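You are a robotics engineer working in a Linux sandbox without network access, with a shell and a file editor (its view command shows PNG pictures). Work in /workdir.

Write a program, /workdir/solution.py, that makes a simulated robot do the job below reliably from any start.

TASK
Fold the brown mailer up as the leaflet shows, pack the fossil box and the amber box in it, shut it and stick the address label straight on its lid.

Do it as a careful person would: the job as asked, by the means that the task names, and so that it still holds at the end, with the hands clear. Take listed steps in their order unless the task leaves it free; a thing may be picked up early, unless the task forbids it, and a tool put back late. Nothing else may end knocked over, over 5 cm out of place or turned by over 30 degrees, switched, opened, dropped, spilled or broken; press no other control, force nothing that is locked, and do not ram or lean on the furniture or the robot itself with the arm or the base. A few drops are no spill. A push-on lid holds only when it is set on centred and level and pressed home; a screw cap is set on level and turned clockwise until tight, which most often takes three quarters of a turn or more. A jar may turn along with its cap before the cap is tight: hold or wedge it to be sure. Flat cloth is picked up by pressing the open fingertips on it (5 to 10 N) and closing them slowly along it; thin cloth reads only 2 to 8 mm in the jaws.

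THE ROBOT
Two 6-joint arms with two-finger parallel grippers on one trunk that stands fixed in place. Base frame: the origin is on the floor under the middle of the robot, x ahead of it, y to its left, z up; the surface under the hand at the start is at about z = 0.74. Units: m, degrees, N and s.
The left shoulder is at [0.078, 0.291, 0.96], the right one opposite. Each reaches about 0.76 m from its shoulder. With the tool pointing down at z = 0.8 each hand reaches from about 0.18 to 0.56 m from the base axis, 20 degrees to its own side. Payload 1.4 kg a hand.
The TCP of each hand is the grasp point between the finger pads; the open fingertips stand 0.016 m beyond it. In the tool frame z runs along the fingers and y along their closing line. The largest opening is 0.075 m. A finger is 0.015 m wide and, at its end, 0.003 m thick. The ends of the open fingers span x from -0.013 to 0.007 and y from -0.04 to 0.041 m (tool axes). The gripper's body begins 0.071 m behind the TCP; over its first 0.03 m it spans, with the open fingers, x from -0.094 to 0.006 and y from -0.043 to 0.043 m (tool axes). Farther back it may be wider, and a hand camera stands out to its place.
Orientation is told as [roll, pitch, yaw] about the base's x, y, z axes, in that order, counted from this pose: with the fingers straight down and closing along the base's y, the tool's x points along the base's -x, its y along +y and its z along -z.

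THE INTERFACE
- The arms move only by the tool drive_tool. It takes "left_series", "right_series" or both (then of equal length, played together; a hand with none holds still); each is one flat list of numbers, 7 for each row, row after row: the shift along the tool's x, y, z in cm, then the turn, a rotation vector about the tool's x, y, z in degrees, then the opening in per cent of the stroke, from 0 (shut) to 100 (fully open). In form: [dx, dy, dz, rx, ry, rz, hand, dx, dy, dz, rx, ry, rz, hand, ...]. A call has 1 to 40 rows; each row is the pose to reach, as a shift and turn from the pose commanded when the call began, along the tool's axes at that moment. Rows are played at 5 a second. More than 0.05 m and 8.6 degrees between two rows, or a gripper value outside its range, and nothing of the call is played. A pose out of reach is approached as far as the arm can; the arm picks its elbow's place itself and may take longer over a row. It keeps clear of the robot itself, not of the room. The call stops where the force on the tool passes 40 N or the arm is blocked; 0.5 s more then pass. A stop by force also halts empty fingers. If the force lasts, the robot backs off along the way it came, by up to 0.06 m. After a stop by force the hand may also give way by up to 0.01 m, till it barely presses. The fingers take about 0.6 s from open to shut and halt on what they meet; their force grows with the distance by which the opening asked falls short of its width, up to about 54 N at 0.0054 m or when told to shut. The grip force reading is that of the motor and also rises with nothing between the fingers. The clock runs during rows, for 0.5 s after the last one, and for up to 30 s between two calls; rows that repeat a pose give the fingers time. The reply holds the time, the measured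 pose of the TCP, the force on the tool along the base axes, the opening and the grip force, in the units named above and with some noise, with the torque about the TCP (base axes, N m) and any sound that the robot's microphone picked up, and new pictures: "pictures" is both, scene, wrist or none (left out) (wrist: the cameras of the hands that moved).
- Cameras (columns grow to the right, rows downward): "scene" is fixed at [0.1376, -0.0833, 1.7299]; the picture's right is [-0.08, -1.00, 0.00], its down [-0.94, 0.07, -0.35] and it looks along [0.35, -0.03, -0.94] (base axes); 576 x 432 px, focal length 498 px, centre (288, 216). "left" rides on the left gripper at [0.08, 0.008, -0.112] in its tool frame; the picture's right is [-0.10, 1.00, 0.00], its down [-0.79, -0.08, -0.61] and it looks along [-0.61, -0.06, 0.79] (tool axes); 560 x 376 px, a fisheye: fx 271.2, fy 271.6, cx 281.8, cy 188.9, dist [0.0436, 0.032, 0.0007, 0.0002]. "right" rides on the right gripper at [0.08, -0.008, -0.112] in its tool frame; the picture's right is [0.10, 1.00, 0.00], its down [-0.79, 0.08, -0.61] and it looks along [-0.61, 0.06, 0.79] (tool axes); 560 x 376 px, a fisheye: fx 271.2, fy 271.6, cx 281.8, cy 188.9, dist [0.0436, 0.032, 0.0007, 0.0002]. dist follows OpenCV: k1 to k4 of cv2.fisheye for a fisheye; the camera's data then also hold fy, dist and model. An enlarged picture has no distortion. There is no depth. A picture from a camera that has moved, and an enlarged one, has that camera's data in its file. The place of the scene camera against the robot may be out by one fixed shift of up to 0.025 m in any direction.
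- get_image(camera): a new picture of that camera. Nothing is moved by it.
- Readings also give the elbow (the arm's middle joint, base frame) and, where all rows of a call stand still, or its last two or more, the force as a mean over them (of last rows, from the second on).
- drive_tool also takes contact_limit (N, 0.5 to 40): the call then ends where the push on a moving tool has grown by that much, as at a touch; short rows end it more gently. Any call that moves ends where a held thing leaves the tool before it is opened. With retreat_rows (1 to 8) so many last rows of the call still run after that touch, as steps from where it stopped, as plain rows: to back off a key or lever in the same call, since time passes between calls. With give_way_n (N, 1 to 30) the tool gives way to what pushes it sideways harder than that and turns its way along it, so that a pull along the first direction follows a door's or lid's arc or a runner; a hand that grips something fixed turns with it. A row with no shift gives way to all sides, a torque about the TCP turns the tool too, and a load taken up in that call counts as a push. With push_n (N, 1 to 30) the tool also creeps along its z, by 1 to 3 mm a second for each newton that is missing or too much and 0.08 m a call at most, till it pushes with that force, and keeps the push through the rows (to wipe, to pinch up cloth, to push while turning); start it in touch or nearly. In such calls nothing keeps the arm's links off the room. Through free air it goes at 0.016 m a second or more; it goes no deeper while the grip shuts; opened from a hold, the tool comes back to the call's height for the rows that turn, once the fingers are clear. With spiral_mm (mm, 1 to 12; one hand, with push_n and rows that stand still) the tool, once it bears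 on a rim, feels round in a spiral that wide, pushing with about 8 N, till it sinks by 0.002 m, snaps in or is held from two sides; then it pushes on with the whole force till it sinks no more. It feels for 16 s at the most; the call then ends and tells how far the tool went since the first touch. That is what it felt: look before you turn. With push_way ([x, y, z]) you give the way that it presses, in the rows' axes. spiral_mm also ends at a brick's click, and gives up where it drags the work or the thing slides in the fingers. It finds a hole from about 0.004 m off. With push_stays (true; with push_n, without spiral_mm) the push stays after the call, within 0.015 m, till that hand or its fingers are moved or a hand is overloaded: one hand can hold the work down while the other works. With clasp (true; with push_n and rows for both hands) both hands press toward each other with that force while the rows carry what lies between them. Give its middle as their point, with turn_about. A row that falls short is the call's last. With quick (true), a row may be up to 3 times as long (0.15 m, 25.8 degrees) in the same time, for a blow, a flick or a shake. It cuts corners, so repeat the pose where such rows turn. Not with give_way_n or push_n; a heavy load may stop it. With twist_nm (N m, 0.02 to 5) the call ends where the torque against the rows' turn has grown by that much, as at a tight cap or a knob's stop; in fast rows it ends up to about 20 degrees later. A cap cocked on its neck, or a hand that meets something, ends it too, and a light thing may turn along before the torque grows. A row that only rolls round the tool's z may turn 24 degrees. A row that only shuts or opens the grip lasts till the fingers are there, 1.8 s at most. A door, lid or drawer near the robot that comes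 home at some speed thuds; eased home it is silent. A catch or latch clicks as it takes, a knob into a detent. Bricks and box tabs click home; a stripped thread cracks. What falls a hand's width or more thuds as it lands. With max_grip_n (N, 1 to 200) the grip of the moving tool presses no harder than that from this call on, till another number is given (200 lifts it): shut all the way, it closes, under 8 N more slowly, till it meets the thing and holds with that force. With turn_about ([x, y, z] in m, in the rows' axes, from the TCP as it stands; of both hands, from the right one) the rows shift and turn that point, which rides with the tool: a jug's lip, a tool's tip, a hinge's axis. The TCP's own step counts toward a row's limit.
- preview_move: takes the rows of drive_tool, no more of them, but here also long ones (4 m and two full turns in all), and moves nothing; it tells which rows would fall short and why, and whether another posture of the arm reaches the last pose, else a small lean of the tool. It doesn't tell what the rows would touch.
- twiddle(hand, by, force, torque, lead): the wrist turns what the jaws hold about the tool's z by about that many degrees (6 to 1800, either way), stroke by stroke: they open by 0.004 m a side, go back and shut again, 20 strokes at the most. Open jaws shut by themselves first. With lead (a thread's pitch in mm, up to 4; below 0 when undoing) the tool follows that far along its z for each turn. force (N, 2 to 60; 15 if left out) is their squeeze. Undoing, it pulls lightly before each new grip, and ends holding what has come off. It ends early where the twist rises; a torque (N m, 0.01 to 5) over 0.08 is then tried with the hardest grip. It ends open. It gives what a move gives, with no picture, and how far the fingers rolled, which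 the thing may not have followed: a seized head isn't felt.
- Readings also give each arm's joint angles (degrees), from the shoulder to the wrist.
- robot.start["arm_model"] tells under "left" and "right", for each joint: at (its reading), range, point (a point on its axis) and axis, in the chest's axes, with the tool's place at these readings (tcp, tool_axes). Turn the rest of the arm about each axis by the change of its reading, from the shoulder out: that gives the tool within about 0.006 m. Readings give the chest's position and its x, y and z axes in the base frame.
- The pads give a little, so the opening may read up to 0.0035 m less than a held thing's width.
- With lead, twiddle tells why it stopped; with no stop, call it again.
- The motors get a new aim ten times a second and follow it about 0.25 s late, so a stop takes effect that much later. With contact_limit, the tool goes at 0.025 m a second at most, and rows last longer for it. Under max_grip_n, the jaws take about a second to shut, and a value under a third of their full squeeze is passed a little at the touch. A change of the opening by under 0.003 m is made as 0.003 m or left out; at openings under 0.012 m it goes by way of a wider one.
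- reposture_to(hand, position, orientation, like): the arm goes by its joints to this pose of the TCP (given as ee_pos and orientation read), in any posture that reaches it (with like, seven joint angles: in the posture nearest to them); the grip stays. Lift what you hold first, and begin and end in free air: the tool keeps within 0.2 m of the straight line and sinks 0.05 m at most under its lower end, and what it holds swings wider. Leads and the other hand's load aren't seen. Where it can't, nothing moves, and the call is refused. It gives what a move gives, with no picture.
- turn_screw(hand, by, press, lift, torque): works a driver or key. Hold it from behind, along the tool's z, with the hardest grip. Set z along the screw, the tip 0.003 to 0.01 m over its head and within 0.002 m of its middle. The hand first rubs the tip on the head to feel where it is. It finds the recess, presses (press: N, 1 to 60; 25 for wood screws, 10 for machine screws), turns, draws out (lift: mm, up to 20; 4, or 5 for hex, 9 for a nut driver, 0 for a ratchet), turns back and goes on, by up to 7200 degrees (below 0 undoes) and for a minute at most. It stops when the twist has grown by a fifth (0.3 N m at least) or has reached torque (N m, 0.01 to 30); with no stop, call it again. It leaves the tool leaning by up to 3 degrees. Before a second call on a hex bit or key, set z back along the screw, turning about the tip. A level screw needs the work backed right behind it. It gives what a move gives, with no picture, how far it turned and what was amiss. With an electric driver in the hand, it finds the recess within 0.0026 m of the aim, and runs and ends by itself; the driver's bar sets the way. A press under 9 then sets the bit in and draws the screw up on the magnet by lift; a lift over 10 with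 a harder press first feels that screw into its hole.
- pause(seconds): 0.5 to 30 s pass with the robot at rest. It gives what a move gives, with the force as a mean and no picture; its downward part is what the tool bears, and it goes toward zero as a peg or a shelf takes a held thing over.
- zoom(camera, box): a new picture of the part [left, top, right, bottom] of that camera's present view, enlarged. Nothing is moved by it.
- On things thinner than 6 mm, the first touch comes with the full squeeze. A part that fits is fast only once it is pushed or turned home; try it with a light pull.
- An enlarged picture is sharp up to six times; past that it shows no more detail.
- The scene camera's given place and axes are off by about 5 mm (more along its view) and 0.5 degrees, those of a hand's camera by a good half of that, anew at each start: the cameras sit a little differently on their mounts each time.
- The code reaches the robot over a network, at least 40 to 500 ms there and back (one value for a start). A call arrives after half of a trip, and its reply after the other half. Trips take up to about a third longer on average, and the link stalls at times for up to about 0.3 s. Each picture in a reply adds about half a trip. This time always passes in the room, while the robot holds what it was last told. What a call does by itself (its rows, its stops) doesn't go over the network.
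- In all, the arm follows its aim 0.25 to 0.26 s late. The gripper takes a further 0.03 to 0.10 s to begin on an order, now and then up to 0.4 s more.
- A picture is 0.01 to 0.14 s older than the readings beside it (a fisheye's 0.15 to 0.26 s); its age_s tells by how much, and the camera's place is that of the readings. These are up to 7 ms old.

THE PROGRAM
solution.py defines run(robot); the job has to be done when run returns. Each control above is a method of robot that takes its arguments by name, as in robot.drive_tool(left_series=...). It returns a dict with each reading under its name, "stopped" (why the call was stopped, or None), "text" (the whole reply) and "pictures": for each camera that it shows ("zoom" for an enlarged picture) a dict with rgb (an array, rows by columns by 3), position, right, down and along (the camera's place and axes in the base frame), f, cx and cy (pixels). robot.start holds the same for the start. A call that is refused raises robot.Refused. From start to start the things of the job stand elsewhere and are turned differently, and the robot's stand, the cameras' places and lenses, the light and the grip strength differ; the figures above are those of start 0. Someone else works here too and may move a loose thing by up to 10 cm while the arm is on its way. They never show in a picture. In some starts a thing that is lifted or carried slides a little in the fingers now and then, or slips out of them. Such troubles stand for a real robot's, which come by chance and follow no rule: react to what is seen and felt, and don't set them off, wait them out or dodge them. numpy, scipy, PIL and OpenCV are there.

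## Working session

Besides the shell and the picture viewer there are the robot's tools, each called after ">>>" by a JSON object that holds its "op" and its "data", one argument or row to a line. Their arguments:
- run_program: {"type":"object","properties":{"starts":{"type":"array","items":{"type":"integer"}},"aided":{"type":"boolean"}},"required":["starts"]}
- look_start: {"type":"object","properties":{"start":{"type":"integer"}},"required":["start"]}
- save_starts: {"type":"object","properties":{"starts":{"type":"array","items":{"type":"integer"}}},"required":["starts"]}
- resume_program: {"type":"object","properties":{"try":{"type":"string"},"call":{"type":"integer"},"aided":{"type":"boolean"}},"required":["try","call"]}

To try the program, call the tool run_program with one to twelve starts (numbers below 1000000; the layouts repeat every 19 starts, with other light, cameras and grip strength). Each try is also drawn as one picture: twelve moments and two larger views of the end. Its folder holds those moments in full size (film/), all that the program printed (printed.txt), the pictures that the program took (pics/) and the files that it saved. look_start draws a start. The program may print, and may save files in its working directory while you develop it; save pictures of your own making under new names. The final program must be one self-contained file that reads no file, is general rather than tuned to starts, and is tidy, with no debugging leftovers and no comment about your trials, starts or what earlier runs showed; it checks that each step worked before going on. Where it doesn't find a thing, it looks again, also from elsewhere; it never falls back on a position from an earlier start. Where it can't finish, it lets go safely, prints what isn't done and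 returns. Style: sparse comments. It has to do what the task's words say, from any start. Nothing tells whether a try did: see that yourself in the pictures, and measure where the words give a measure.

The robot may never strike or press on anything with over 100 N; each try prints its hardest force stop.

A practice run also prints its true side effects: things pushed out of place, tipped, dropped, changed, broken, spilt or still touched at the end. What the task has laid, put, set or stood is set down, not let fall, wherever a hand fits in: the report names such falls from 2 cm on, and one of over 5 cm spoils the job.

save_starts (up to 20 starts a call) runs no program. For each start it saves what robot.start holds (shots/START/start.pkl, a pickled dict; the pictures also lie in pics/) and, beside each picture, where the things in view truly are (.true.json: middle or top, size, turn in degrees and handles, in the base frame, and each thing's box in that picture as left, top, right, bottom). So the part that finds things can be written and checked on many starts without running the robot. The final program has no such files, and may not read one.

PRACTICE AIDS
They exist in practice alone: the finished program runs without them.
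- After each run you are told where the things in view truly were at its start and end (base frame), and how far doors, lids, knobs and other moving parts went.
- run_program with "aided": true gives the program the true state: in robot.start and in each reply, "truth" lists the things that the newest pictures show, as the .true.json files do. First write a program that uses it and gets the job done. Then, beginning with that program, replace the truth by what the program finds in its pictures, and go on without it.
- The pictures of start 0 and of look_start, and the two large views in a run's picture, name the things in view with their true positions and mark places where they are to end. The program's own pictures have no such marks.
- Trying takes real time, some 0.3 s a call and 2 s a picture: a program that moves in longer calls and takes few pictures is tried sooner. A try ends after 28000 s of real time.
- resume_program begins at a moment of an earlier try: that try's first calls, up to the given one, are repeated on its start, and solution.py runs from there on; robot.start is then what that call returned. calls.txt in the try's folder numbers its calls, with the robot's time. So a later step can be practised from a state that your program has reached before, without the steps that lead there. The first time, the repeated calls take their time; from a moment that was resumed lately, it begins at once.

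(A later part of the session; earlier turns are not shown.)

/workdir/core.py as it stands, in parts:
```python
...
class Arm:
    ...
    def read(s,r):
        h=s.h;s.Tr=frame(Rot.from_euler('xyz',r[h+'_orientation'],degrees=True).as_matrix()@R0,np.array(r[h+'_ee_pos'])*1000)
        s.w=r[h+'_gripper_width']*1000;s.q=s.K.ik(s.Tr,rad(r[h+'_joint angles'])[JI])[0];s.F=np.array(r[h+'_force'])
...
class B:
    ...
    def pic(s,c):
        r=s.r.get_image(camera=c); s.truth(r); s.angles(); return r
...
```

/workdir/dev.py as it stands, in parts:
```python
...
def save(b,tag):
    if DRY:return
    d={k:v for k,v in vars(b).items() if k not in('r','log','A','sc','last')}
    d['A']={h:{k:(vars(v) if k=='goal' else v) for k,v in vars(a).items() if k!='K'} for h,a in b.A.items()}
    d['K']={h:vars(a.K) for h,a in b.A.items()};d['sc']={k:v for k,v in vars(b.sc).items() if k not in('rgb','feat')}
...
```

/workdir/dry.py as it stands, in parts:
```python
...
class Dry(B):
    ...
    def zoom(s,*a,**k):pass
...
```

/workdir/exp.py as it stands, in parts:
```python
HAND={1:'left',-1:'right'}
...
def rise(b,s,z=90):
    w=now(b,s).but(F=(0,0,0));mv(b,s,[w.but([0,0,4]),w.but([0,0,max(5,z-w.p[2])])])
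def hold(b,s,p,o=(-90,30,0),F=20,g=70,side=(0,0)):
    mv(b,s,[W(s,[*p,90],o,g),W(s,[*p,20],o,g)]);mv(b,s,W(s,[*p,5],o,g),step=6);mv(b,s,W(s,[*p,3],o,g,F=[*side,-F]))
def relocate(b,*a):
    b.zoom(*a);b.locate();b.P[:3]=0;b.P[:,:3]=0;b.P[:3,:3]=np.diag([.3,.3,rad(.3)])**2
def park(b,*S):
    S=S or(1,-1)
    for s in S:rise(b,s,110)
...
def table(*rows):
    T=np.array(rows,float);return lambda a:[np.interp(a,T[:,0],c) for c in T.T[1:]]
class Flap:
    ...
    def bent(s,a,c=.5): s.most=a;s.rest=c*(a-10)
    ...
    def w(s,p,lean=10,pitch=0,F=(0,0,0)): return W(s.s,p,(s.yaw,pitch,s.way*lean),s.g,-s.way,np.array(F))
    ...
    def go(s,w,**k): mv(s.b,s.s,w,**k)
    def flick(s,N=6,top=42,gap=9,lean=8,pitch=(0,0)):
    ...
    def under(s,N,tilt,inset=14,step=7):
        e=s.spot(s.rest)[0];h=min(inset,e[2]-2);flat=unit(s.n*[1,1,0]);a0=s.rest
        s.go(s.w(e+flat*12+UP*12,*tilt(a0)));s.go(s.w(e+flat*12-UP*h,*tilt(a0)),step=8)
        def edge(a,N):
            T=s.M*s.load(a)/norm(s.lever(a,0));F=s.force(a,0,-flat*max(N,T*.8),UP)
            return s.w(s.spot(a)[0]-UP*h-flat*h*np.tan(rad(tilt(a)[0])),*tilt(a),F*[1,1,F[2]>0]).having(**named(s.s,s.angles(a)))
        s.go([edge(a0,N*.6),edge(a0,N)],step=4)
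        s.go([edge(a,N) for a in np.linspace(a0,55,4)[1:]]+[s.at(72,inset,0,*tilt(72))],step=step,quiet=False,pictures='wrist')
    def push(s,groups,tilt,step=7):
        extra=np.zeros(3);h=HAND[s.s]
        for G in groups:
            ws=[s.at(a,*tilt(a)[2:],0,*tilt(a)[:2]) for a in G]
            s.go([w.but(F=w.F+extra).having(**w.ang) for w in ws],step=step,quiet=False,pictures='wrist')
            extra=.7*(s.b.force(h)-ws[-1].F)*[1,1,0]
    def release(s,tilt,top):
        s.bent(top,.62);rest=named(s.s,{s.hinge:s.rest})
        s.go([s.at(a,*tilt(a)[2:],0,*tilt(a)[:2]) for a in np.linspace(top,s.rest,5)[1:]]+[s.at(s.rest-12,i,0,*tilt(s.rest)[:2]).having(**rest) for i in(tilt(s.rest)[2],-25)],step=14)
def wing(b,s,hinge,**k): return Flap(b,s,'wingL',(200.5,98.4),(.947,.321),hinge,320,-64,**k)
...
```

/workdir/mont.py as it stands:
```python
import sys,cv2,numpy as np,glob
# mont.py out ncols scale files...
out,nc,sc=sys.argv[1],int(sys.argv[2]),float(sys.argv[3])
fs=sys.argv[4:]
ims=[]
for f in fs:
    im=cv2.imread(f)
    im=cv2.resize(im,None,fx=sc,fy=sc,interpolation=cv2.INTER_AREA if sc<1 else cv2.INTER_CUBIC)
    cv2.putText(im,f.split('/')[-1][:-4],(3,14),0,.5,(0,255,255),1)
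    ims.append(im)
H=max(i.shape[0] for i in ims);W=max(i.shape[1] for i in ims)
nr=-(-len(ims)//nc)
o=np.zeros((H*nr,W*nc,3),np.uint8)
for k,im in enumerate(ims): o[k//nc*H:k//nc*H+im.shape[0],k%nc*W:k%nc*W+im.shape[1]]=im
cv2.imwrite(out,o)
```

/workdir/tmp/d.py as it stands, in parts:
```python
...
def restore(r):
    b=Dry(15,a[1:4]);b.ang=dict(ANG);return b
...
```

```bash
cd /workdir; cat exp.py dev.py tmp/run.py mk.sh dry.py tmp/d.py show.sh
```

```text
HAND={1:'left',-1:'right'}
def calibrate(b,poses,quiet=True,tips=False):
    for X,Y,Z,*o in poses:
        b.go(left=W(1,[X,Y,Z],o,75),right=W(-1,[X,Y,Z],o,75),free=.5,quiet=True)
        for h in b.A:
            if tips:b.tips(h)
            b.look(h,quiet)
        tips=False
def start(robot,quiet=True):
    b=B(robot);calibrate(b,[(0,130,100,-40,5,0),(60,150,60,-10,15,-20)],quiet,True)
    return b
FINE=[(20,190,50,0,0,-10),(-20,120,50,-80,35,0),(-90,140,70,-90,10,0),(-50,150,90,-40,0,0),(-60,140,80,50,0,0),(40,130,70,0,40,-10),(40,130,60,0,0,0)]
def slide(b,x,y,yaw,press=6,o=(-90,8,0),pt=(-10,150)):
    M0=b.M
    both=lambda f,**k:b.go(left=f(1),right=f(-1),quiet=True,**k)
    both(lambda s:[W(s,[*pt,50],o),W(s,[*pt,15],o)]);both(lambda s:W(s,[*pt,2],o,F=[0,0,-press]),step=4)
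    tips=lambda:np.array([app(b.M,b.tip(h)) for h in b.A])
    t0=tips();local=app(inv(M0),t0);x0=b.x[:3].copy();goal=np.array([x,y,rad(yaw)])
    n=int(max(norm(goal[:2]-x0[:2])/25,abs(goal[2]-x0[2])*110/25))+1;F={h:np.zeros(3) for h in b.A}
    for t in np.r_[1:n+1,n,n]/n:
        b.x[:3]=x0+(goal-x0)*t
        b.go(**{h:W(s,[*local[i,:2]*[1,s],2],o).but(F=F[h]-UP*press) for i,(s,h) in enumerate(HAND.items())},step=8,quiet=True)
        for h in F:F[h]=np.clip(b.force(h)*[1,1,0],-5,5)*.9
    t1=tips();ang=lambda t:np.arctan2(*(t[0]-t[1])[1::-1])
    b.x[2]=x0[2]+ang(t1)-ang(t0);b.x[:2]=(t1.mean(0)-Rv(UP*b.x[2])@local.mean(0))[:2]
    for a in b.A.values():a.here()
    both(lambda s:[now(b,s).but(F=-UP*press),now(b,s).but(UP*40,F=(0,0,0))])
    b.P[:3,:3]+=np.diag([3,3,rad(1.5)])**2
def W(s,p,o,g=0,side=0,F=(0,0,0)):
    m=np.array([1,s,1]);return P(m*p,ori(s*o[0],o[1],s*o[2]),g,s*side,m*F)
def mv(b,s,w,**k): return b.go(**{HAND[s]:w},**{'quiet':True,**k})
def now(b,s): return b.A[HAND[s]].goal.moved(inv(b.M))
def rise(b,s,z=90):
    w=now(b,s).but(F=(0,0,0));mv(b,s,[w.but([0,0,4]),w.but([0,0,max(5,z-w.p[2])])])
def hold(b,s,p,o=(-90,30,0),F=20,g=70,side=(0,0)):
    mv(b,s,[W(s,[*p,90],o,g),W(s,[*p,20],o,g)]);mv(b,s,W(s,[*p,5],o,g),step=6);mv(b,s,W(s,[*p,3],o,g,F=[*side,-F]))
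def relocate(b,*a):
    b.zoom(*a);b.locate();b.P[:3]=0;b.P[:,:3]=0;b.P[:3,:3]=np.diag([.3,.3,rad(.3)])**2
def park(b,*S):
    S=S or(1,-1)
    for s in S:rise(b,s,110)
    b.go(**{HAND[s]:W(s,(-30,230,130),(-30,10,0),30) for s in S},quiet=True)
def named(s,ang): return {(k[:-1]+'R' if s<0 and k[-1]=='L' else k):v for k,v in ang.items()}
STEPS=[]
def table(*rows):
    T=np.array(rows,float);return lambda a:[np.interp(a,T[:,0],c) for c in T.T[1:]]
class Flap:
    def __init__(s,b,sg,panel,point,normal,hinge,M,yaw,give={},fixed='base'):
        vars(s).update(b=b,s=sg,panel=panel,p=np.array([*point,1.4]),n=np.array([*normal,0.]),hinge=hinge,M=M,yaw=yaw,give=give,fixed=fixed)
        s.way=-np.sign(s.n@Rz(yaw)[:,1]);s.g=30;s.off=np.zeros(3);s.rest=0;s.most=14
    def load(s,a): return np.clip((a-s.rest)/(s.most-s.rest),0,1)
    def bent(s,a,c=.5): s.most=a;s.rest=c*(a-10)
    def angles(s,a): return {s.hinge:a,**{k:v*s.load(a) for k,v in s.give.items()}}
    def spot(s,a,inset=0):
        T=fold(s.angles(a));T=inv(T[s.fixed])@T[s.panel]
        return app(T,s.p-inset*s.n)+s.off,T[:3,:3]@s.n,T[:3,2]
    def lever(s,a,inset):
        A=s.angles(a);pts=[app(inv(T[s.fixed])@T[s.panel],s.p-inset*s.n) for T in(fold(A),fold({**A,s.hinge:a+1}))]
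        return (pts[1]-pts[0])/rad(1)
    def force(s,a,inset,F,along): v=s.lever(a,inset);return F+along*(s.M*s.load(a)-F@v)/(along@v)
    def w(s,p,lean=10,pitch=0,F=(0,0,0)): return W(s.s,p,(s.yaw,pitch,s.way*lean),s.g,-s.way,np.array(F))
    def at(s,a,inset=0,N=0,lean=10,pitch=0,load=1):
        p,u,t=s.spot(a,inset)
        return s.w(p,lean,pitch,s.force(a,inset,-N*u,t)*load+.2*N*UP).having(**named(s.s,s.angles(a)) if s.fixed=='base' else {})
    def tip(s): return s.b.tip(HAND[s.s])*[1,s.s,1]
    def go(s,w,**k): mv(s.b,s.s,w,**k)
    def flick(s,N=6,top=42,gap=9,lean=8,pitch=(0,0)):
        e=s.p*[1,1,0];p=e+s.n*gap;w=lambda p,F=(0,0,0):s.w(p,lean,pitch[0],F)
        s.go([w(p+UP*90-s.n*50),w(p+UP*30)]);s.go(w(p+UP*12),step=4,free=1)
        s.go(w(p-UP*2),step=3,quiet=False)
        s.go(w(e-UP*2,-s.n*N-UP),step=2,quiet=False)
        s.go(w(s.tip()+UP*3,-s.n*N+UP*.5),quiet=False)
        s.off=s.tip()-s.p-UP
        path=lambda A:[s.at(a,0,N*np.interp(a,[25,60],[1,.7]),lean,np.interp(a,[15,top],pitch)) for a in A]
        if STEPS:
            for w in path([a for a in STEPS if a<top]+[top]):s.go(w,step=10,quiet=False,pictures='wrist')
        else:s.go(path([7,14,*np.linspace(14,top,4)[1:]]),step=14,quiet=False,pictures='wrist')
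        s.off[2]=0;s.bent(top);back=s.rest+.25*(top-s.rest)
        s.go([s.at(a,0,2,lean,pitch[1]) for a in((top+back)/2,back)],step=14);s.go(s.at(back,-12,0,lean,pitch[1],0));s.off*=0
        s.b.ang.update(named(s.s,{s.hinge:s.rest}))
    def under(s,N,tilt,inset=14,step=7):
        e=s.spot(s.rest)[0];h=min(inset,e[2]-2);flat=unit(s.n*[1,1,0]);a0=s.rest
        s.go(s.w(e+flat*12+UP*12,*tilt(a0)));s.go(s.w(e+flat*12-UP*h,*tilt(a0)),step=8)
        def edge(a,N):
            T=s.M*s.load(a)/norm(s.lever(a,0));F=s.force(a,0,-flat*max(N,T*.8),UP)
            return s.w(s.spot(a)[0]-UP*h-flat*h*np.tan(rad(tilt(a)[0])),*tilt(a),F*[1,1,F[2]>0]).having(**named(s.s,s.angles(a)))
        s.go([edge(a0,N*.6),edge(a0,N)],step=4)
        s.go([edge(a,N) for a in np.linspace(a0,55,4)[1:]]+[s.at(72,inset,0,*tilt(72))],step=step,quiet=False,pictures='wrist')
    def push(s,groups,tilt,step=7):
        extra=np.zeros(3);h=HAND[s.s]
        for G in groups:
            ws=[s.at(a,*tilt(a)[2:],0,*tilt(a)[:2]) for a in G]
            s.go([w.but(F=w.F+extra).having(**w.ang) for w in ws],step=step,quiet=False,pictures='wrist')
            extra=.7*(s.b.force(h)-ws[-1].F)*[1,1,0]
    def release(s,tilt,top):
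        s.bent(top,.62);rest=named(s.s,{s.hinge:s.rest})
        s.go([s.at(a,*tilt(a)[2:],0,*tilt(a)[:2]) for a in np.linspace(top,s.rest,5)[1:]]+[s.at(s.rest-12,i,0,*tilt(s.rest)[:2]).having(**rest) for i in(tilt(s.rest)[2],-25)],step=14)
def wing(b,s,hinge,**k): return Flap(b,s,'wingL',(200.5,98.4),(.947,.321),hinge,320,-64,**k)
def crease_front(b,s):
    hold(b,-s,(-68,-8),(-90,10,0),15,0,(2,-1))
    wing(b,s,'front',give={'back':9,'lid':9,'wingL':8},fixed='front').flick(4,42,pitch=(12,30));rise(b,s,45);rise(b,-s,60);b.zoom()
def raise_front(b,s):
    hold(b,-s,(30,25),(-90,42,0),22,40,(-4,0))
    f=Flap(b,s,'front',(-112.6,25),(-1,0),'front',320,-90);f.bent(42);tilt=table((60,15,35,16),(120,10,35,16))
    f.go(f.w(f.p+[-10,0,90],15,35));f.under(3,lambda a:tilt(a)[:2],16)
    f.push([(85,95),(105,115),(125,135)],tilt);f.go(now(b,s).but(F=now(b,s).F+[1,0,-3]),quiet=False,pictures='wrist');b.r.pause(seconds=20);b.pic(HAND[s]);f.release(tilt,138)
def raise_back(b,s):
    hold(b,-s,(0,-5),(-90,30,0),15,30,(3,-1))
    f=wing(b,s,'back',give={'lid':13,'wingL':10});f.flick(4,48,pitch=(12,35));b.zoom()
# development harness (not part of the final program)
import pickle,base64,traceback
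class Counted:
    def __init__(s,r,n=0): s.r_=r;s.n=n;s.start=r.start;s.Refused=r.Refused
    def __getattr__(s,k):
        def f(**a):
            out=getattr(s.r_,k)(**a);s.n+=1;return out
        return f
def save(b,tag):
    if DRY:return
    d={k:v for k,v in vars(b).items() if k not in('r','log','A','sc','last')}
    d['A']={h:{k:(vars(v) if k=='goal' else v) for k,v in vars(a).items() if k!='K'} for h,a in b.A.items()}
    d['K']={h:vars(a.K) for h,a in b.A.items()};d['sc']={k:v for k,v in vars(b.sc).items() if k not in('rgb','feat')}
    d['calls']=b.r.n;pickle.dump(d,open(f'ck_{tag}.pkl','wb'));b.p('CHECKPOINT',tag,'call',b.r.n)
def restore(robot):
    d=pickle.loads(base64.b64decode(CK));mk=lambda c,v:(lambda o:(vars(o).update(v),o)[1])(c.__new__(c))
    b=mk(B,d);b.r=robot;b.log=open('log.txt','w');b.last=robot.start;robot.n=d.get('calls',81);b.sc=mk(Cam,d['sc'])
    b.A={h:mk(Arm,v) for h,v in d['A'].items()}
    for h,k in(('left',9),('right',39)):a=b.A[h];a.K=mk(Kin,d['K'][h]);a.goal=mk(P,a.goal);a.x=b.x[k:k+30]
    return b
DRY=False
def run(robot):
    try:main(Counted(robot))
    except Exception as e:print([(f.name,f.lineno) for f in traceback.extract_tb(e.__traceback__)][1:],repr(e)[:300])
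def main(robot):
    b=restore(robot);robot.n=37;b.ang={};s=-1;STEPS[:]=[3,6,10,14,19,25,32]
    crease_front(b,s);park(b);STEPS[:]=[];save(b,'b')
    slide(b,375,-30,0);park(b);relocate(b);raise_front(b,s);park(b);relocate(b);save(b,'c')
# mk.sh [run number, checkpoint tag]
cat vis.py core.py exp.py dev.py tmp/run.py > solution.py
if [ -n "$1" ]; then echo "CK='$(base64 -w0 runs/$1_*/ck_$2.pkl)'" >> solution.py; grep "CHECKPOINT $2 " runs/$1_*/log.txt; fi
import sys,pickle,json
src=''.join(open('/workdir/'+f).read() for f in('vis.py','core.py','exp.py','dev.py'))
exec(src);DRY=True
from scipy.ndimage import distance_transform_edt as edt
DIST=[edt(MAP[::4,::4]!=i) for i in range(len(NAMES))]
OUT=np.array([(4,16),(-6,16),(-9,14.4),(-17,5.6),(-28,-10),(-60,-28),(-95,-40),(-95,-55),(4,-55),(4,16)],float)
_o=densify(OUT,4);_g=np.array([(x,z) for x in range(-92,4,8) for z in range(-52,16,8) if cv2.pointPolygonTest(OUT.astype('f4'),(x,z),False)>0])
_f=np.vstack([_o,_g])
def boxpts(x,y,z,st=9):
    G=np.stack(np.meshgrid(*[np.linspace(a,b,int(abs(b-a)/st)+2) for a,b in(x,y,z)]),-1).reshape(-1,3)
    return G[np.any([(G[:,i]==v) for i,r in enumerate((x,y,z)) for v in r],0)]
BODY=np.vstack([boxpts((-94,6),(-43,43),(-101,-71)),boxpts((-94,6),(-58,58),(-71,-55)),boxpts((-80,-8),(-36,36),(-170,-101))])
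CAMERA=np.vstack([boxpts((0,75),(-6,6),(-122,-108)),boxpts((72,98),(-22,22),(-128,-100))])
def cloud(g):
    F=np.vstack([np.c_[_f[:,0],s*(g/2+t*(3+(16-_f[:,1])*.3)),_f[:,1]] for s in(1,-1) for t in(0,1)])
    return {'tip':F[F[:,2]>4],'fing':F[F[:,2]<=4],'body':BODY,'cam':CAMERA}
def gaps(Pm,T):
    o={}
    for i,n in enumerate(NAMES):
        q=app(inv(T[n]),Pm);c=np.round(q[:,:2]+[130,225]).astype(int);cc=np.clip(c,0,[424,449])
        d=DIST[i][cc[:,0],cc[:,1]]+norm(c-cc,axis=1);o[n]=np.hypot(d,np.maximum(abs(q[:,2]-1.4)-1.4,0)).min()
    return o
class Dry(B):
    def __init__(s,k=15,pose=None):
        st=pickle.load(open(f'/workdir/shots/{k}/start.pkl','rb'));st['truth']=json.load(open(f'/workdir/shots/{k}/pics/000_scene.true.json'))
        class R:start=st;n=0
        B.__init__(s,R());s.log=sys.stdout;s.rec=[];s.on=True
        if pose:s.x[:3]=pose[0],pose[1],rad(pose[2])
        for h,sg in(('left',1),('right',-1)):s.A[h].goal=W(sg,(-30,190,120),(-30,10,0),30).moved(s.M)
    def zoom(s,*a,**k):pass
    pic=look=tips=locate=angles=zoom
    def tip(s,h):return s.A[h].goal.moved(inv(s.M)).p
    def force(s,h):return s.A[h].goal.moved(inv(s.M)).F
    def go(s,step=30,hold=0,left=None,right=None,**kw):
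        fr=sys._getframe(1)
        while fr.f_code.co_name in('mv','go','<lambda>'):fr=fr.f_back
        tag=f'{fr.f_code.co_name}:{fr.f_lineno-OFFSET}'
        for h,t in(('left',left),('right',right)):
            if t is None:continue
            A=s.A[h];best={};qs=[];wx=999;o=s.A['left' if h=='right' else 'right'];lo={}
            other=app(o.goal.T(),np.vstack(list(cloud(o.goal.g).values())))[::5];arm=999
            for w in t if isinstance(t,list) else[t]:
                wm=w.moved(s.M);c=A.goal.on(wm.side);n=int(max(norm(c.p-wm.p)/12,np.degrees(norm(rv(c.R.T@wm.R)))/8))+1
                for u in np.arange(1,n+1)/n:
                    g=c.to(wm,u);q,ok=A.K.ik(g.T(),A.qt);A.qt=q;qs.append(q)
                    if not ok:best['IK']=-1
                    ang={**s.ang,**getattr(w,'ang',{})}
                    if hasattr(w,'ang') and u<1:continue
                    T=fold(ang)
                    for part,C in cloud(g.g).items():
                        Pw=app(g.T(),C);Pm=app(inv(s.M),Pw)
                        if part!='tip':
                            for k,d in gaps(Pm,T).items():best[part+'-'+k]=min(best.get(part+'-'+k,99),d)
                            arm=min(arm,norm(Pw[::5,None]-other,axis=2).min())
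                        k=Pw[:,2]<np.where(abs(Pw[:,1])>200,930,855)
                        if k.any():wx=min(wx,(Pw[k,0]-15*(abs(Pw[k,1])>200)).min())
                        far=abs(Pm[:,1])>225
                        if far.any():lo['out']=min(lo.get('out',999),Pm[far,2].min())
                        if part in('body','cam'):lo['z']=min(lo.get('z',999),Pm[:,2].min())
                A.goal=wm;s.ang.update(getattr(w,'ang',{}))
            qs=np.degrees(qs);m=np.minimum(qs-np.degrees(A.K.lim[:,0]),np.degrees(A.K.lim[:,1])-qs).min(0)
            msg={k:round(float(v)) for k,v in best.items() if v<LIMIT}
            if m.min()<6:msg['q%d'%(m.argmin()+1)]=round(m.min())
            if qs[:,2].min()<40:msg['elbow']=round(qs[:,2].min())
            if wx<178:msg['BODY']=round(wx)
            if arm<45:msg['arm']=round(arm)
            if lo.get('out',999)<90:msg['out z']=round(lo['out'])
            if lo['z']<20:msg['low']=round(lo['z'])
            if msg and s.on:print(tag,h[0],w.p,msg)
OFFSET=sum(open('/workdir/'+f).read().count('\n') for f in('vis.py','core.py'));LIMIT=5
exec(open('/workdir/dry.py').read());exec(open('/workdir/tmp/run.py').read())
a=[float(x) for x in sys.argv[1:]];LIMIT=a[0]
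def start(r):return Dry(15,(359,-15,9))
def restore(r):
    b=Dry(15,a[1:4]);b.ang=dict(ANG);return b
def relocate(*a):pass
ANG=globals().get('ANG',{})
Arm.here=lambda s:None
main(type("R",(),{})())
# show.sh pattern ncols scale nlast
d=$(ls -d runs/* | tail -1); echo $d; cat $d/log.txt
python3 mont.py tmp/a.png ${2:-4} ${3:-.5} $(ls $d/pics/*$1.png | grep -v /000_ | tail -${4:-12})
```

View /workdir/start0/pics/000_scene.png

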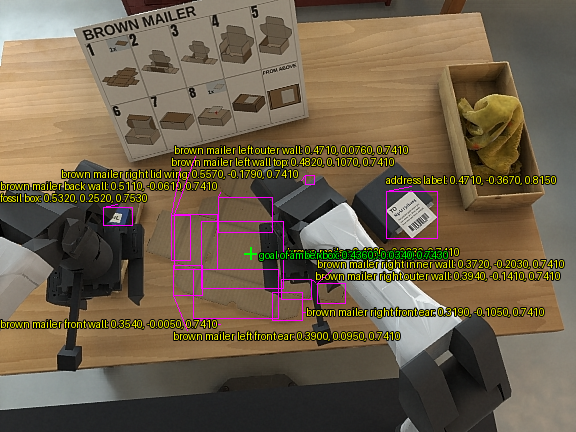

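```bash
cd /workdir; sed -n '/^def prefold/,$p' runs/038_start15/solution.py | grep -v "^CK" | head -30; echo ------; sed -n '/^def roll/,/^def [a-z]*(/p' runs/036_start15/solution.py | head -40; echo -----; sed -n '/^def side_flap/,/^def [a-z]*(/p' runs/038_start15/solution.py; cat shots/15/pics/000_scene.true.json | head -c 3000
```

```text
def prefold(b,s):
    f=side_flap(b,s);f.flick(4,50);b.pic(HAND[s])
    f.go([f.at(a,0,2,8) for a in(38,26)],step=14);f.go(f.at(26,-12,0,8,load=0));b.ang.update(named(s,{'topL':20}));b.zoom()
    tilt=table((20,15,0),(150,15,0))
    f.off*=0;f.under(20,2,tilt);b.pic(HAND[s])
    for A in((90,105),(120,135),(150,160),(170,175)):f.go([f.at(a,14,.5,*tilt(a)) for a in A],step=7,quiet=False,pictures='wrist')
    f.go(now(b,s).but(F=[0,0,-5]),hold=10,quiet=False,pictures='wrist')
    f.go([f.at(a,i,0,*tilt(a),load=0) for a,i in((150,14),(120,14),(90,14),(75,14),(72,-25))]);b.pic(HAND[s])
# development harness (not part of the final program)
import pickle,base64,traceback
class Counted:
    def __init__(s,r,n=0): s.r_=r;s.n=n;s.start=r.start;s.Refused=r.Refused
    def __getattr__(s,k):
        def f(**a):
            out=getattr(s.r_,k)(**a);s.n+=1;return out
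        return f
def save(b,tag):
    if DRY:return
    d={k:v for k,v in vars(b).items() if k not in('r','log','A','sc','last')}
    d['A']={h:{k:(vars(v) if k=='goal' else v) for k,v in vars(a).items() if k!='K'} for h,a in b.A.items()}
    d['K']={h:vars(a.K) for h,a in b.A.items()};d['sc']={k:v for k,v in vars(b.sc).items() if k not in('rgb','feat')}
    d['calls']=b.r.n;pickle.dump(d,open(f'ck_{tag}.pkl','wb'));b.p('CHECKPOINT',tag,'call',b.r.n)
def restore(robot):
    d=pickle.loads(base64.b64decode(CK));mk=lambda c,v:(lambda o:(vars(o).update(v),o)[1])(c.__new__(c))
    b=mk(B,d);b.r=robot;b.log=open('log.txt','w');b.last=robot.start;robot.n=d.get('calls',81);b.sc=mk(Cam,d['sc'])
    b.A={h:mk(Arm,v) for h,v in d['A'].items()}
    for h,k in(('left',9),('right',39)):a=b.A[h];a.K=mk(Kin,d['K'][h]);a.goal=mk(P,a.goal);a.x=b.x[k:k+30]
    return b
DRY=False
def run(robot):
------
def roll(b,s,pitch=30):
    f=side_flap(b,s);f.flick(5,55);b.pic(HAND[s])
    f.go([f.at(a,0,2,8) for a in(40,26)],step=14);f.go(f.at(26,-12,0,8,load=0));b.ang.update(named(s,{'outerL':18}));b.zoom()
    f.off*=0;f.under(18,2,table((18,15,10),(60,15,pitch)),step=14);b.pic(HAND[s])
    u=lambda a:np.array([0,np.cos(rad(a)),np.sin(rad(a))])
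    ang=lambda al,ph:named(s,{'outerL':al,'topL':ph/2,'innerL':ph/2})
    def wall(al,ph,r,X=0): return np.array([X,85.6,1.4])+59.1*u(al)+6.8*u(al+ph/2)+r*u(al+ph)
    fork=lambda al,ph,g,F=0:W(s,wall(al,ph,8,10),(0,pitch,al+ph-90),g,0,-F*u(al+90)).having(**ang(al,ph))
    mv(b,s,[f.at(80,20,0,10,pitch),fork(80,0,20)],step=10);mv(b,s,fork(80,0,0),max_grip_n=20,hold=2);mv(b,s,[fork(65,0,0),fork(50,0,0)],quiet=False);b.pic(HAND[s])
    for ph in((10,20),(30,40),(50,65)):mv(b,s,[fork(50,p,0,3) for p in ph],quiet=False);b.pic(HAND[s])
    mv(b,s,[fork(45,30,0),fork(45,30,30),fork(45,30,30),fork(45,30,30).but([0,20,70])]);b.zoom();save(b,'g')
    def at(al,ph,r=38,back=0,M=90):
        p=wall(al,ph,r)+2*u(al+ph-90);F=M/r*u(al+ph+90);lean=15*min(1,(180-ph)/60)
        g=(87.5-p[1])/np.cos(rad(lean))
        if back:F=np.array([0,-1,F[2]])
        return W(s,p,(0,pitch,-lean),np.clip(g+(0 if back else 8),0,75) if ph>50 else 0,-1,F).having(**ang(al,ph))
    w=at(28,25,M=0).having(**ang(40,28));mv(b,s,[w.but([0,20,70]),w])
    for path in([(45,28,38,0,20),(70,30,38,0,30),(88,35,38,0,40)],[(90,45),(90,60)],[(90,80),(90,95)],[(90,110,38,1,150),(90,125,38,1,200),(90,140,38,1,200)],[(90,155,38,1,200),(90,170,38,1,200)]):
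        mv(b,s,[at(*k) for k in path],step=7,quiet=False);b.pic(HAND[s])
    w=at(90,180,38,1,0).on(0);mv(b,s,w.but(g=0),max_grip_n=25,hold=3,quiet=False);b.pic(HAND[s])
    w=w.but(g=25,F=(0,0,0));mv(b,s,[w,w,w.but([-30,0,70])],step=10);park(b,s);b.zoom()
# development harness (not part of the final program)
import pickle,base64,traceback
class Counted:
    def __init__(s,r,n=0): s.r_=r;s.n=n;s.start=r.start;s.Refused=r.Refused
    def __getattr__(s,k):
        def f(**a):
            out=getattr(s.r_,k)(**a);s.n+=1;return out
        return f
def save(b,tag):
-----
def side_flap(b,s): return Flap(b,s,'innerL',(0,207.2),(0,1),'topL',1.3,0,{'outerL':10,'innerL':14})
def prefold(b,s):
{"time_s": 0.0, "things": [{"name": "brown mailer", "centre": [0.359, -0.015, 0.741], "size": [0.171, 0.108, 0.003], "yaw": -81.0, "tilt": 0, "foot_top_z": [0.74, 0.743], "box": [193, 245, 277, 300]}, {"name": "fossil box", "centre": [0.484, 0.263, 0.753], "size": [0.07, 0.05, 0.017], "yaw": -87.0, "tilt": 0, "foot_top_z": [0.745, 0.762], "box": [102, 192, 132, 216]}, {"name": "brown mailer inside", "top": [0.363, -0.015, 0.743], "size": [0.127, 0.081], "yaw": -81.0}, {"name": "amber box", "centre": [0.388, 0.258, 0.753], "size": [0.066, 0.046, 0.017], "yaw": -87.0, "tilt": 0, "foot_top_z": [0.745, 0.762], "box": [88, 234, 125, 258]}, {"name": "address label", "centre": [0.444, -0.408, 0.815], "size": [0.07, 0.075, 0.0], "yaw": -64.0, "tilt": 0, "foot_top_z": [0.814, 0.816], "box": [408, 211, 457, 256]}, {"name": "brown mailer right front ear", "centre": [0.295, -0.133, 0.741], "handles": [[0.302, -0.151, 0.741]], "moves": "turns", "axis": [-0.99, -0.16, 0.0], "pivot": [0.289, -0.11, 0.741], "now": -0.0, "shut_open": [90.0, 0.0], "box": [278, 292, 303, 320]}, {"name": "brown mailer left inner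 wall", "centre": [0.33, 0.163, 0.741], "handles": [[0.327, 0.184, 0.741]], "moves": "turns", "axis": [0.99, 0.16, 0.0], "pivot": [0.335, 0.134, 0.741], "now": 0.0, "shut_open": [90.0, 0.0], "box": [133, 253, 162, 302]}, {"name": "brown mailer right outer wall", "centre": [0.378, -0.129, 0.741], "moves": "turns", "axis": [-0.99, -0.16, 0.0], "pivot": [0.373, -0.1, 0.741], "now": -0.0, "shut_open": [90.0, 0.0], "box": [275, 254, 308, 292]}, {"name": "brown mailer left wall top", "centre": [0.335, 0.131, 0.741], "moves": "turns", "axis": [0.99, 0.16, 0.0], "pivot": [0.336, 0.128, 0.741], "now": 0.0, "shut_open": [90.0, 0.0], "box": [162, 252, 166, 301]}, {"name": "brown mailer right wall top", "centre": [0.383, -0.162, 0.741], "moves": "turns", "axis": [-0.99, -0.16, 0.0], "pivot": [0.382, -0.158, 0.741], "now": 0.0, "shut_open": [90.0, 0.0], "box": [304, 262, 310, 288]}, {"name": "brown mailer left outer wall", "centre": [0.341, 0.099, 0.741], "moves": "turns", "axis": [0.99, 0.16, 0.0], "pivot": [0.345, 0.069, 0.741], "now": -0.0, "shut_open": [90.0, 0.0], "box": [165, 248, 195, 303]}, {"name": "brown mailer front wall", "centre": [0.277, -0.028, 0.741], "moves": "turns", "axis": [-0.16, 0.99, 0.0], "pivot": [0.306, -0.024, 0.741], "now": 0.0, "shut_open": [90.0, 0.0], "box": [196, 293, 280, 329]}, {"name": "brown mailer right inner wall", "centre": [0.388, -0.194, 0.741], "handles": [[0.391, -0.215, 0.741]], "moves": "turns", "axis": [-0.99, -0.16, 0.0], "pivot": [0.383, -0.165, 0.741], "now": 0.0, "shut_open": [90.0, 0.0], "box": [309, 269, 326, 288]}, {"name": "swap tray", "centre": [0.436, 0.26, 0.746], "size": [0.11, 0.21, 0.012], "yaw": -87.0, "tilt": 0, "foot_top_z": [0.74, 0.752], "box": [77, 181, 143, 274]}, {"name": "brown mailer left back ear", "centre": [0.423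, 0.103, 0.741], "handles": [[0.417, 0.12, 0.741]], "moves": "turns", "axis": [0.99, 0.16
```

```bash
cd /workdir; for r in 034 035; do echo == $r; sed -n '/^def raise_back/,/^# development/p' runs/${r}_start15/solution.py | grep -v "^CK" | cut -c1-330; sed -n '/^def main/,$p' runs/${r}_start15/solution.py | grep -v "^CK"| cut -c1-330; done; cut -c1-200 runs/035_start15/log.txt | tail -32
```

```text
== 034
def raise_back(b,s):
    hold(b,-s,(-5,-15),(-90,30,0),15,60,(3,-1))
    f=wing(b,s,'back',give={'lid':9});f.flick(5,52,pitch=(12,35));b.pic(HAND[s])
    f.go([f.at(a,0,2,8,30) for a in(38,24)],step=14);f.go(f.at(24,-12,0,8,30,load=0));b.ang['back']=16;b.zoom()
    rise(b,-s,80);hold(b,-s,(-5,190),(-90,30,0),20)
    f.off*=0;tilt=table((15,10,30),(50,10,45),(110,10,45),(150,25,15))
    f.under(16,1.5,tilt,step=14);f.over(3,tilt,step=16);b.zoom()
def raise_front(b,s):
    hold(b,-s,(-10,180),(-90,30,0),20)
    f=Flap(b,s,'front',(-112.6,-20),(-1,0),'front',3.7,-90);tilt=table((90,15,35),(150,15,25))
    f.go(f.w(f.p+[-10,0,90],15,35));f.under(15,3,tilt);b.pic(HAND[s]);f.over(9,tilt)
# development harness (not part of the final program)
def main(robot):
    b=restore(robot)
    crease_front(b,-1);save(b,'b');raise_back(b,-1);park(b);save(b,'c')
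    slide(b,390,-30,0,pt=(-25,150));park(b);relocate(b);save(b,'d')
    raise_front(b,-1);park(b);relocate(b);save(b,'e')
== 035
def raise_back(b,s):
    hold(b,-s,(-5,-15),(-90,30,0),15,60,(3,-1))
    f=wing(b,s,'back',give={'lid':9});f.flick(5,52,pitch=(12,35));b.pic(HAND[s])
    f.go([f.at(a,0,2,8,30) for a in(38,24)],step=14);f.go(f.at(24,-12,0,8,30,load=0));b.ang['back']=16;b.zoom()
    rise(b,-s,80);hold(b,-s,(-5,190),(-90,30,0),20)
    f.off*=0;tilt=table((15,10,30),(50,10,45),(110,10,45),(150,25,15))
    f.under(16,1.5,tilt,step=14);f.over(3,tilt,step=16);b.zoom()
def raise_front(b,s):
    hold(b,-s,(-10,180),(-90,30,0),20)
    f=Flap(b,s,'front',(-112.6,-20),(-1,0),'front',3.7,-90);tilt=table((90,15,35),(150,15,25))
    f.go(f.w(f.p+[-10,0,90],15,35));f.under(15,3,tilt);b.pic(HAND[s]);f.over(9,tilt)
# development harness (not part of the final program)
def main(robot):
    b=restore(robot);s=-1
    hold(b,-s,(-5,190),(-90,30,0),20)
    def at(a,r,lean,pitch,M):
        u=np.array([np.cos(rad(a)),0,np.sin(rad(a))]);t=np.array([-u[2],0,u[0]])
        return W(s,np.array([54,45,1.4])+r*u-4*t,(-90,pitch,-lean),0,F=M/r*t).having(back=max(a,72),lid=13*(a<100))
    mv(b,s,[at(62,140,5,35,0).but([0,-100,0]),at(62,135,15,35,0).but([0,-40,0]),at(62,135,20,35,0),at(75,130,25,35,50),at(95,125,25,35,170),at(112,110,25,30,220)],step=16,quiet=False);b.pic(HAND[s])
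    for A in([(118,80,25,25,230),(122,55,25,20,240)],[(135,52,20,15,300)],[(150,52,10,10,400)],[(160,52,5,5,500)],[(165,52,0,5,800)],[(170,52,0,5,1200)]):
        mv(b,s,[at(*k) for k in A],step=7,quiet=False,hold=2);b.pic(HAND[s])
    mv(b,s,[at(a,r,25,30,0) for a,r in((150,52),(130,55),(120,80),(105,120),(80,135),(70,135))]+[at(65,140,5,35,0).but([0,-100,0])],step=16)
    park(b);relocate(b);save(b,'f')
 r t 157.4 want [ 16.5 -45.  104.9] err [-11.5  -0.1   3.4] rot [-0.6  2.7 -0.2] F [-0.2 -0.2 -1.4] w 0.0
   t 157.4 [0.332, -0.029, 0.742] -3.0 0 back=110 lid=15 wingR=19
 r t 160.4 want [ 28.2 -45.   50.2] err [-30.2  -3.9   3.5] rot [-1.7  7.  -0.7] F [ 1.3 -0.6 -1. ] w 0.0
   t 160.4 [0.332, -0.029, 0.742] -3.0 0 back=135 lid=16 wingR=19
 r t 162.1 want [ 20.1 -45.   41. ] err [-26.   -2.4   7.4] rot [-1.   5.9 -0.9] F [-0.5 -0.4 -5.5] w 0.0
   t 162.1 [0.332, -0.029, 0.742] -3.0 0 back=138 earBL=-4 lid=23 earBR=-5 wingR=19
 r t 163.9 want [ 11.  -45.   30.9] err [-21.9  -0.8   9. ] rot [ 0.1  4.8 -1. ] F [ -0.8  -0.4 -11. ] w 0.0
   t 163.9 [0.332, -0.029, 0.741] -3.0 0 back=143 earBL=-13 lid=34 earBR=-13 wingR=19
 r t 165.5 want [  6.5 -45.   22.9] err [-20.    0.1   8.6] rot [ 0.3  4.9 -0.7] F [ -0.2  -0.7 -14. ] w 0.0
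   t 165.5 [0.332, -0.029, 0.741] -3.0 0 back=146 lid=48 earBR=-21 wingR=12
 r t 167.3 want [  4.8 -45.   18.7] err [-20.7   1.6  10.2] rot [ 0.9  5.3 -0.7] F [ -0.2  -0.8 -21.9] w 0.0
   t 167.3 [0.332, -0.029, 0.741] -3.0 0 back=150 lid=43 earBR=-30 wingR=10
 r t 169.4 want [  3.5 -45.   14.4] err [-25.4   0.1   5.7] rot [ 0.2  5.9 -0.8] F [  0.2  -1.  -27.2] w 0.0
   t 169.4 [0.332, -0.029, 0.741] -3.0 0 back=156 lid=35 earBR=-51 wingR=7
   t 185.6 [0.332, -0.029, 0.741] -3.0 0 earBR=-34 wingR=14
CHECKPOINT f call 103
```

```bash
cd /workdir
python3 - <<'E'
s=open('exp.py').read()
i=s.index('def wing(')
s=s[:i]+'''def wing(b,s,hinge,**k): return Flap(b,s,'wingL',(200.5,98.4),(.947,.321),hinge,320,-64,**k)
def crease_front(b,s):
    hold(b,-s,(-68,-8),(-90,10,0),15,0,(2,-1))
    wing(b,s,'front',give={'back':9,'lid':9,'wingL':8},fixed='front').flick(4,42,pitch=(12,30));rise(b,s,45);rise(b,-s,60);b.zoom()
def raise_back(b,s):
    hold(b,-s,(0,-5),(-90,30,0),15,30,(3,-1))
    f=wing(b,s,'back',give={'lid':13,'wingL':10});f.flick(4,55,pitch=(12,35));b.zoom()
    rise(b,-s,80);hold(b,-s,(-10,175),(0,0,0),22,50)
    tilt=table((20,15,35,14),(72,15,35,14),(85,0,40,42),(135,-35,40,42));f.yaw=-80
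    f.under(1.5,lambda a:tilt(a)[:2],step=14);f.give={'lid':9,'wingL':5}
    f.push([(80,88),(100,112),(124,134)],tilt,step=12);b.r.pause(seconds=30);b.pic(HAND[s]);f.release(tilt,135)
def raise_front(b,s):
    hold(b,-s,(8,35),(-90,40,0),20,70,(-3,0))
    f=Flap(b,s,'front',(-112.6,40),(-1,0),'front',320,-90);f.bent(42);tilt=table((50,25,40,16),(90,5,40,16))
    f.go(f.w(f.p+[-10,0,90],15,35));f.under(3,lambda a:tilt(a)[:2],16)
    f.push([(80,88)],tilt)
'''
open('exp.py','w').write(s)
d=open('dry.py').read()
d=d.replace("class R:start=st;n=0","class R:start=st;n=0;pause=lambda s,**k:0")
open('dry.py','w').write(d)
E
cat > tmp/run.py <<'E'
def main(robot):
    b=restore(robot);robot.n=37;b.ang={};s=1
    crease_front(b,s);b.ang['front']=16;raise_back(b,s);park(b);relocate(b);save(b,'b')
E
python3 tmp/d.py 4 332 -29 -3 | grep -v "{'out z': ..}"; echo; sed -i 's/s=1$/s=-1/' tmp/run.py;  python3 tmp/d.py 4 332 -29 -3 | grep -v "{'out z': ..}"
```

```text
hold:36 r [-68.   8.  20.] {'arm': 36}
flick:69 l [209.  101.3  30. ] {'IK': -1, 'q4': 0, 'elbow': 17}
flick:69 l [209.  101.3  12. ] {'IK': -1, 'q4': 0, 'elbow': 17}
flick:70 l [209.  101.3  -2. ] {'IK': -1, 'q4': 0, 'elbow': 17}
flick:71 l [200.5  98.4  -2. ] {'IK': -1, 'elbow': 17}
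flick:72 l [200.5  98.4   1. ] {'IK': -1, 'elbow': 17}
flick:77 l [104.3  98.2 195.6] {'IK': -1, 'q4': 0, 'elbow': 17}
flick:69 l [209.  101.3  30. ] {'IK': -1, 'q4': 0, 'elbow': 17}
flick:69 l [209.  101.3  12. ] {'IK': -1, 'q4': 4, 'elbow': 17}
flick:70 l [209.  101.3  -2. ] {'IK': -1, 'q4': 0, 'elbow': 17}
flick:71 l [200.5  98.4  -2. ] {'IK': -1, 'elbow': 18}
flick:72 l [200.5  98.4   1. ] {'IK': -1, 'elbow': 17}
flick:77 l [116.8  98.  131. ] {'IK': -1, 'q4': 3, 'elbow': 17}
under:83 l [200.7 102.3  69.5] {'elbow': 32}
under:83 l [200.7 102.3  43.5] {'fing-wingL': 2, 'elbow': 34, 'out z': 78}
under:87 l [185.8  97.2  43.5] {'fing-wingL': 1, 'out z': 78}
under:88 l [ 75.4  93.6 131.8] {'fing-wingL': 0}
push:93 l [ 49.3  84.9 107.6] {'fing-wingL': 0}
push:93 l [ 6.5 84.9 96.5] {'fing-tuck': 1, 'fing-wingL': 0, 'body-tuck': 4}
push:93 l [-25.6  84.9  71.8] {'fing-tuck': 0, 'fing-wingL': 0, 'body-tuck': 1, 'out z': 71}
release:97 l [124.6 106.4 156.3] {'fing-lid': 0, 'fing-tuck': 0, 'fing-wingL': 0, 'body-tuck': 3}
rise:34 r [ -10. -175.  110.] {'body-wingR': 0, 'out z': 78}

hold:36 l [-68.  -8.  20.] {'arm': 32}
under:83 r [ 200.7 -102.3   43.5] {'fing-wingR': 2, 'out z': 78}
under:87 r [185.8 -97.2  43.5] {'fing-wingR': 0, 'out z': 78}
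under:88 r [ 75.4 -93.6 131.8] {'fing-wingR': 0}
push:93 r [ 49.3 -84.9 107.6] {'fing-wingR': 0}
push:93 r [  6.5 -84.9  96.5] {'fing-tuck': 1, 'fing-wingR': 0, 'body-tuck': 4}
push:93 r [-25.6 -84.9  71.8] {'fing-tuck': 0, 'fing-wingR': 0, 'body-tuck': 1, 'q3': 4, 'BODY': 159, 'out z': 71}
release:97 r [ 124.6 -106.4  156.3] {'fing-lid': 0, 'fing-tuck': 0, 'fing-wingR': 0, 'body-tuck': 3}
rise:34 l [-10. 175. 110.] {'body-wingL': 0, 'out z': 78}
```

```bash
cd /workdir; python3 - <<'E'
s=open('exp.py').read()
s=s.replace("tilt=table((20,15,35,14),(72,15,35,14),(85,0,40,42),(135,-35,40,42));f.yaw=-80","tilt=table((20,18,33,14),(55,18,43,14),(85,15,45,14),(100,15,45,42),(135,0,40,42));f.yaw=-85;f.g=0")
s=s.replace("f.push([(80,88),(100,112),(124,134)],tilt,step=12)","f.push([(80,88),(100,112),(124,134)],tilt,step=10)")
s=s.replace("hold(b,-s,(-10,175),(0,0,0),22,50)","hold(b,-s,(-10,177),(0,0,0),22,50)")
s=s.replace("for i in(tilt(s.rest)[2],-25)],step=14)","for i in(14,-25)],step=14)")
open('exp.py','w').write(s)
E
python3 tmp/d.py 4 332 -29 -3 | grep -v "{'out z': ..}"; bash mk.sh 033 a
```

```text
hold:36 l [-68.  -8.  20.] {'arm': 32}
under:83 r [ 200.7 -102.3   69.5] {'IK': -1, 'q4': 2, 'elbow': 25}
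under:83 r [ 200.7 -102.3   43.5] {'IK': -1, 'q4': 4, 'elbow': 28, 'out z': 76}
under:87 r [185.  -96.9  43.5] {'fing-wingR': 0, 'out z': 76}
under:88 r [ 75.4 -93.6 131.8] {'fing-wingR': 0}
push:93 r [ 46.1 -92.  128.6] {'fing-wingR': 0}
push:93 r [  6.5 -84.9  96.5] {'fing-wingR': 0}
push:93 r [-25.6 -84.9  71.8] {'fing-wingR': 0}
release:97 r [ 124.6 -106.4  156.3] {'fing-wingR': 0}
rise:34 l [-10. 177. 110.] {'body-wingL': 0, 'out z': 74}
CHECKPOINT a call 37
```

>>> {"op": "resume_program", "data": {
  "try": "runs/033_start15",
  "call": 37,
  "aided": true
}}

```text
start 15: the program ran to its end; ended at 117 s after 30 calls; force stops 0; side effects: swap box left inner is still touched; picture: runs/039_start15/film.png
truly, at the start (base frame, m): brown mailer middle [0.359, -0.015, 0.741], turned -81.0 degrees; fossil box middle [0.484, 0.263, 0.753], turned -87.0 degrees; brown mailer inside top [0.363, -0.015, 0.743], turned -81.0 degrees; amber box middle [0.388, 0.258, 0.753], turned -87.0 degrees; address label middle [0.444, -0.408, 0.815], turned -64.0 degrees; brown mailer right front ear middle [0.295, -0.133, 0.741], turned to -0.0 degrees (shut 90.0, open 0.0); brown mailer left inner wall middle [0.33, 0.163, 0.741], turned to 0.0 degrees (shut 90.0, open 0.0); brown mailer right outer wall middle [0.378, -0.129, 0.741], turned to -0.0 degrees (shut 90.0, open 0.0); brown mailer left wall top middle [0.335, 0.131, 0.741], turned to 0.0 degrees (shut 90.0, open 0.0); brown mailer right wall top middle [0.383, -0.162, 0.741], turned to 0.0 degrees (shut 90.0, open 0.0); brown mailer left outer wall middle [0.341, 0.099, 0.741], turned to -0.0 degrees (shut 90.0, open 0.0); brown mailer front wall middle [0.277, -0.028, 0.741],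 turned to 0.0 degrees (shut 90.0, open 0.0); brown mailer right inner wall middle [0.388, -0.194, 0.741], turned to 0.0 degrees (shut 90.0, open 0.0); swap tray middle [0.436, 0.26, 0.746], turned -87.0 degrees; brown mailer left back ear middle [0.423, 0.103, 0.741], turned to 0.0 degrees (shut 90.0, open 0.0); brown mailer right back ear middle [0.457, -0.107, 0.741], turned to 0.0 degrees (shut 90.0, open 0.0)
truly, at the end (base frame, m): brown mailer middle [0.333, -0.029, 0.742], turned -93.0 degrees; fossil box middle [0.484, 0.263, 0.753], turned -87.0 degrees; brown mailer inside top [0.337, -0.03, 0.743], turned -93.0 degrees; amber box middle [0.388, 0.258, 0.753], turned -87.0 degrees; address label middle [0.444, -0.408, 0.815], turned -64.0 degrees; brown mailer left inner wall middle [0.341, 0.151, 0.741], turned to 0.1 degrees (shut 90.0, open 0.0); brown mailer left wall top middle [0.339, 0.119, 0.741], turned to -0.1 degrees (shut 90.0, open 0.0); brown mailer right lid wing middle [0.488, -0.133, 0.778], turned to 0.7 degrees (shut 90.0, open 0.0); brown mailer left outer wall middle [0.338, 0.086, 0.742], turned to -0.0 degrees (shut 90.0, open 0.0); brown mailer left front ear middle [0.255, 0.08, 0.742], turned to 0.0 degrees (shut 90.0, open 0.0); brown mailer left back ear middle [0.418, 0.073, 0.751], turned to -0.0 degrees (shut 90.0, open 0.0); brown mailer lid middle [0.492, -0.037, 0.778], turned to -0.3 degrees (shut 90.0, open 0.0); brown mailer tuck flap middle [0.566, -0.04, 0.802], turned to -0.3 degrees (shut 90.0, open 0.0); brown mailer right back ear middle [0.409, -0.139, 0.751], turned to -0.0 degrees (shut 90.0, open 0.0); swap tray middle [0.436, 0.26, 0.746], turned -87.0 degrees; brown mailer back wall middle [0.415, -0.033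, 0.751], turned to 19.0 degrees (shut 90.0, open 0.0)
truly, parts that move: brown mailer right front ear turns from 90 (shut) to 0 (open) degrees: -0 at the start, -0 to -0 on the way, 0 at the end; brown mailer left inner wall turns from 90 (shut) to 0 (open) degrees: 0 at the start, 0 to 0.1 on the way, 0.1 at the end; brown mailer right outer wall turns from 90 (shut) to 0 (open) degrees: -0 at the start, -0 to 0.3 on the way, 0.3 at the end; brown mailer left wall top turns from 90 (shut) to 0 (open) degrees: 0 at the start, -0.1 to 0 on the way, -0.1 at the end; brown mailer right wall top turns from 90 (shut) to 0 (open) degrees: 0 at the start, -0.2 to 0 on the way, -0.2 at the end; brown mailer left outer wall turns from 90 (shut) to 0 (open) degrees: -0 at the start, -0 to 0.3 on the way, -0 at the end; brown mailer front wall turns from 90 (shut) to 0 (open) degrees: 0 at the start, 0 to 0.5 on the way, 0 at the end; brown mailer right inner wall turns from 90 (shut) to 0 (open) degrees: 0 at the start, 0 to 0.2 on the way, 0.2 at the end
[('main', 454), ('raise_back', 421), ('under', 397), ('go', 380), ('mv', 345), ('go', 292)] RuntimeError(('IK', 'right', '', array([ 200.4, -102.3,   69.8]), array([  9.4,  71.7,  30.4,  83. ,  52.7, -68.3])))
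```

```bash
cd /workdir; bash show.sh zoom 3 .6 3 | cut -c1-170
```

```text
runs/039_start15
 r t 65.9 want [ 209.  -101.3   -2. ] err [0.5 0.3 2.1] rot [ 0.2 -0.3  0. ] F [ 0.   0.1 -0.6] w 29.1
 r t 67.6 want [200.5 -98.4  -2. ] err [3.8 1.4 3.6] rot [ 1.  -0.6 -0.3] F [-4.   1.2 -1.8] w 29.8
 r t 68.8 want [204.3 -97.    4.6] err [-0.8 -0.4  0.8] rot [ 0.4  0.4 -0.2] F [-3.6  1.4  0.2] w 29.8
 r t 73.3 want [107.2 -97.2 199.9] err [-26.1   4.6  -7.2] rot [0.6 5.7 0.8] F [ 0.  -0.4  0.5] w 29.3
   t 73.3 [0.333, -0.029, 0.742] -3.0 0 
   t 82.0 [0.333, -0.029, 0.742] -3.0 0 
 r t 94.0 want [ 209.  -101.3   -2. ] err [-4.7 -0.7  1.7] rot [-0.1  1.1  0.1] F [ 0.7  0.2 -0.8] w 29.1
 r t 95.7 want [200.5 -98.4  -2. ] err [ 2.9 -1.4  3. ] rot [ 0.6 -0.2 -0.6] F [-4.   1.6 -1.8] w 29.8
 r t 96.9 want [203.4 -99.8   4. ] err [-1.9  1.3  5.5] rot [ 0.3  0.4 -0.2] F [-3.2  1.3 -1.4] w 29.4
 r t 101.0 want [117.8 -98.2 139.6] err [-3.4 -0.9  0.7] rot [-0.5  0.9 -0.2] F [-2.5  1.9 -2.1] w 29.4
   t 101.0 [0.333, -0.029, 0.741] -3.0 0 back=57 lid=13 wingR=13
   t 104.7 [0.333, -0.029, 0.741] -3.0 0 back=19
```

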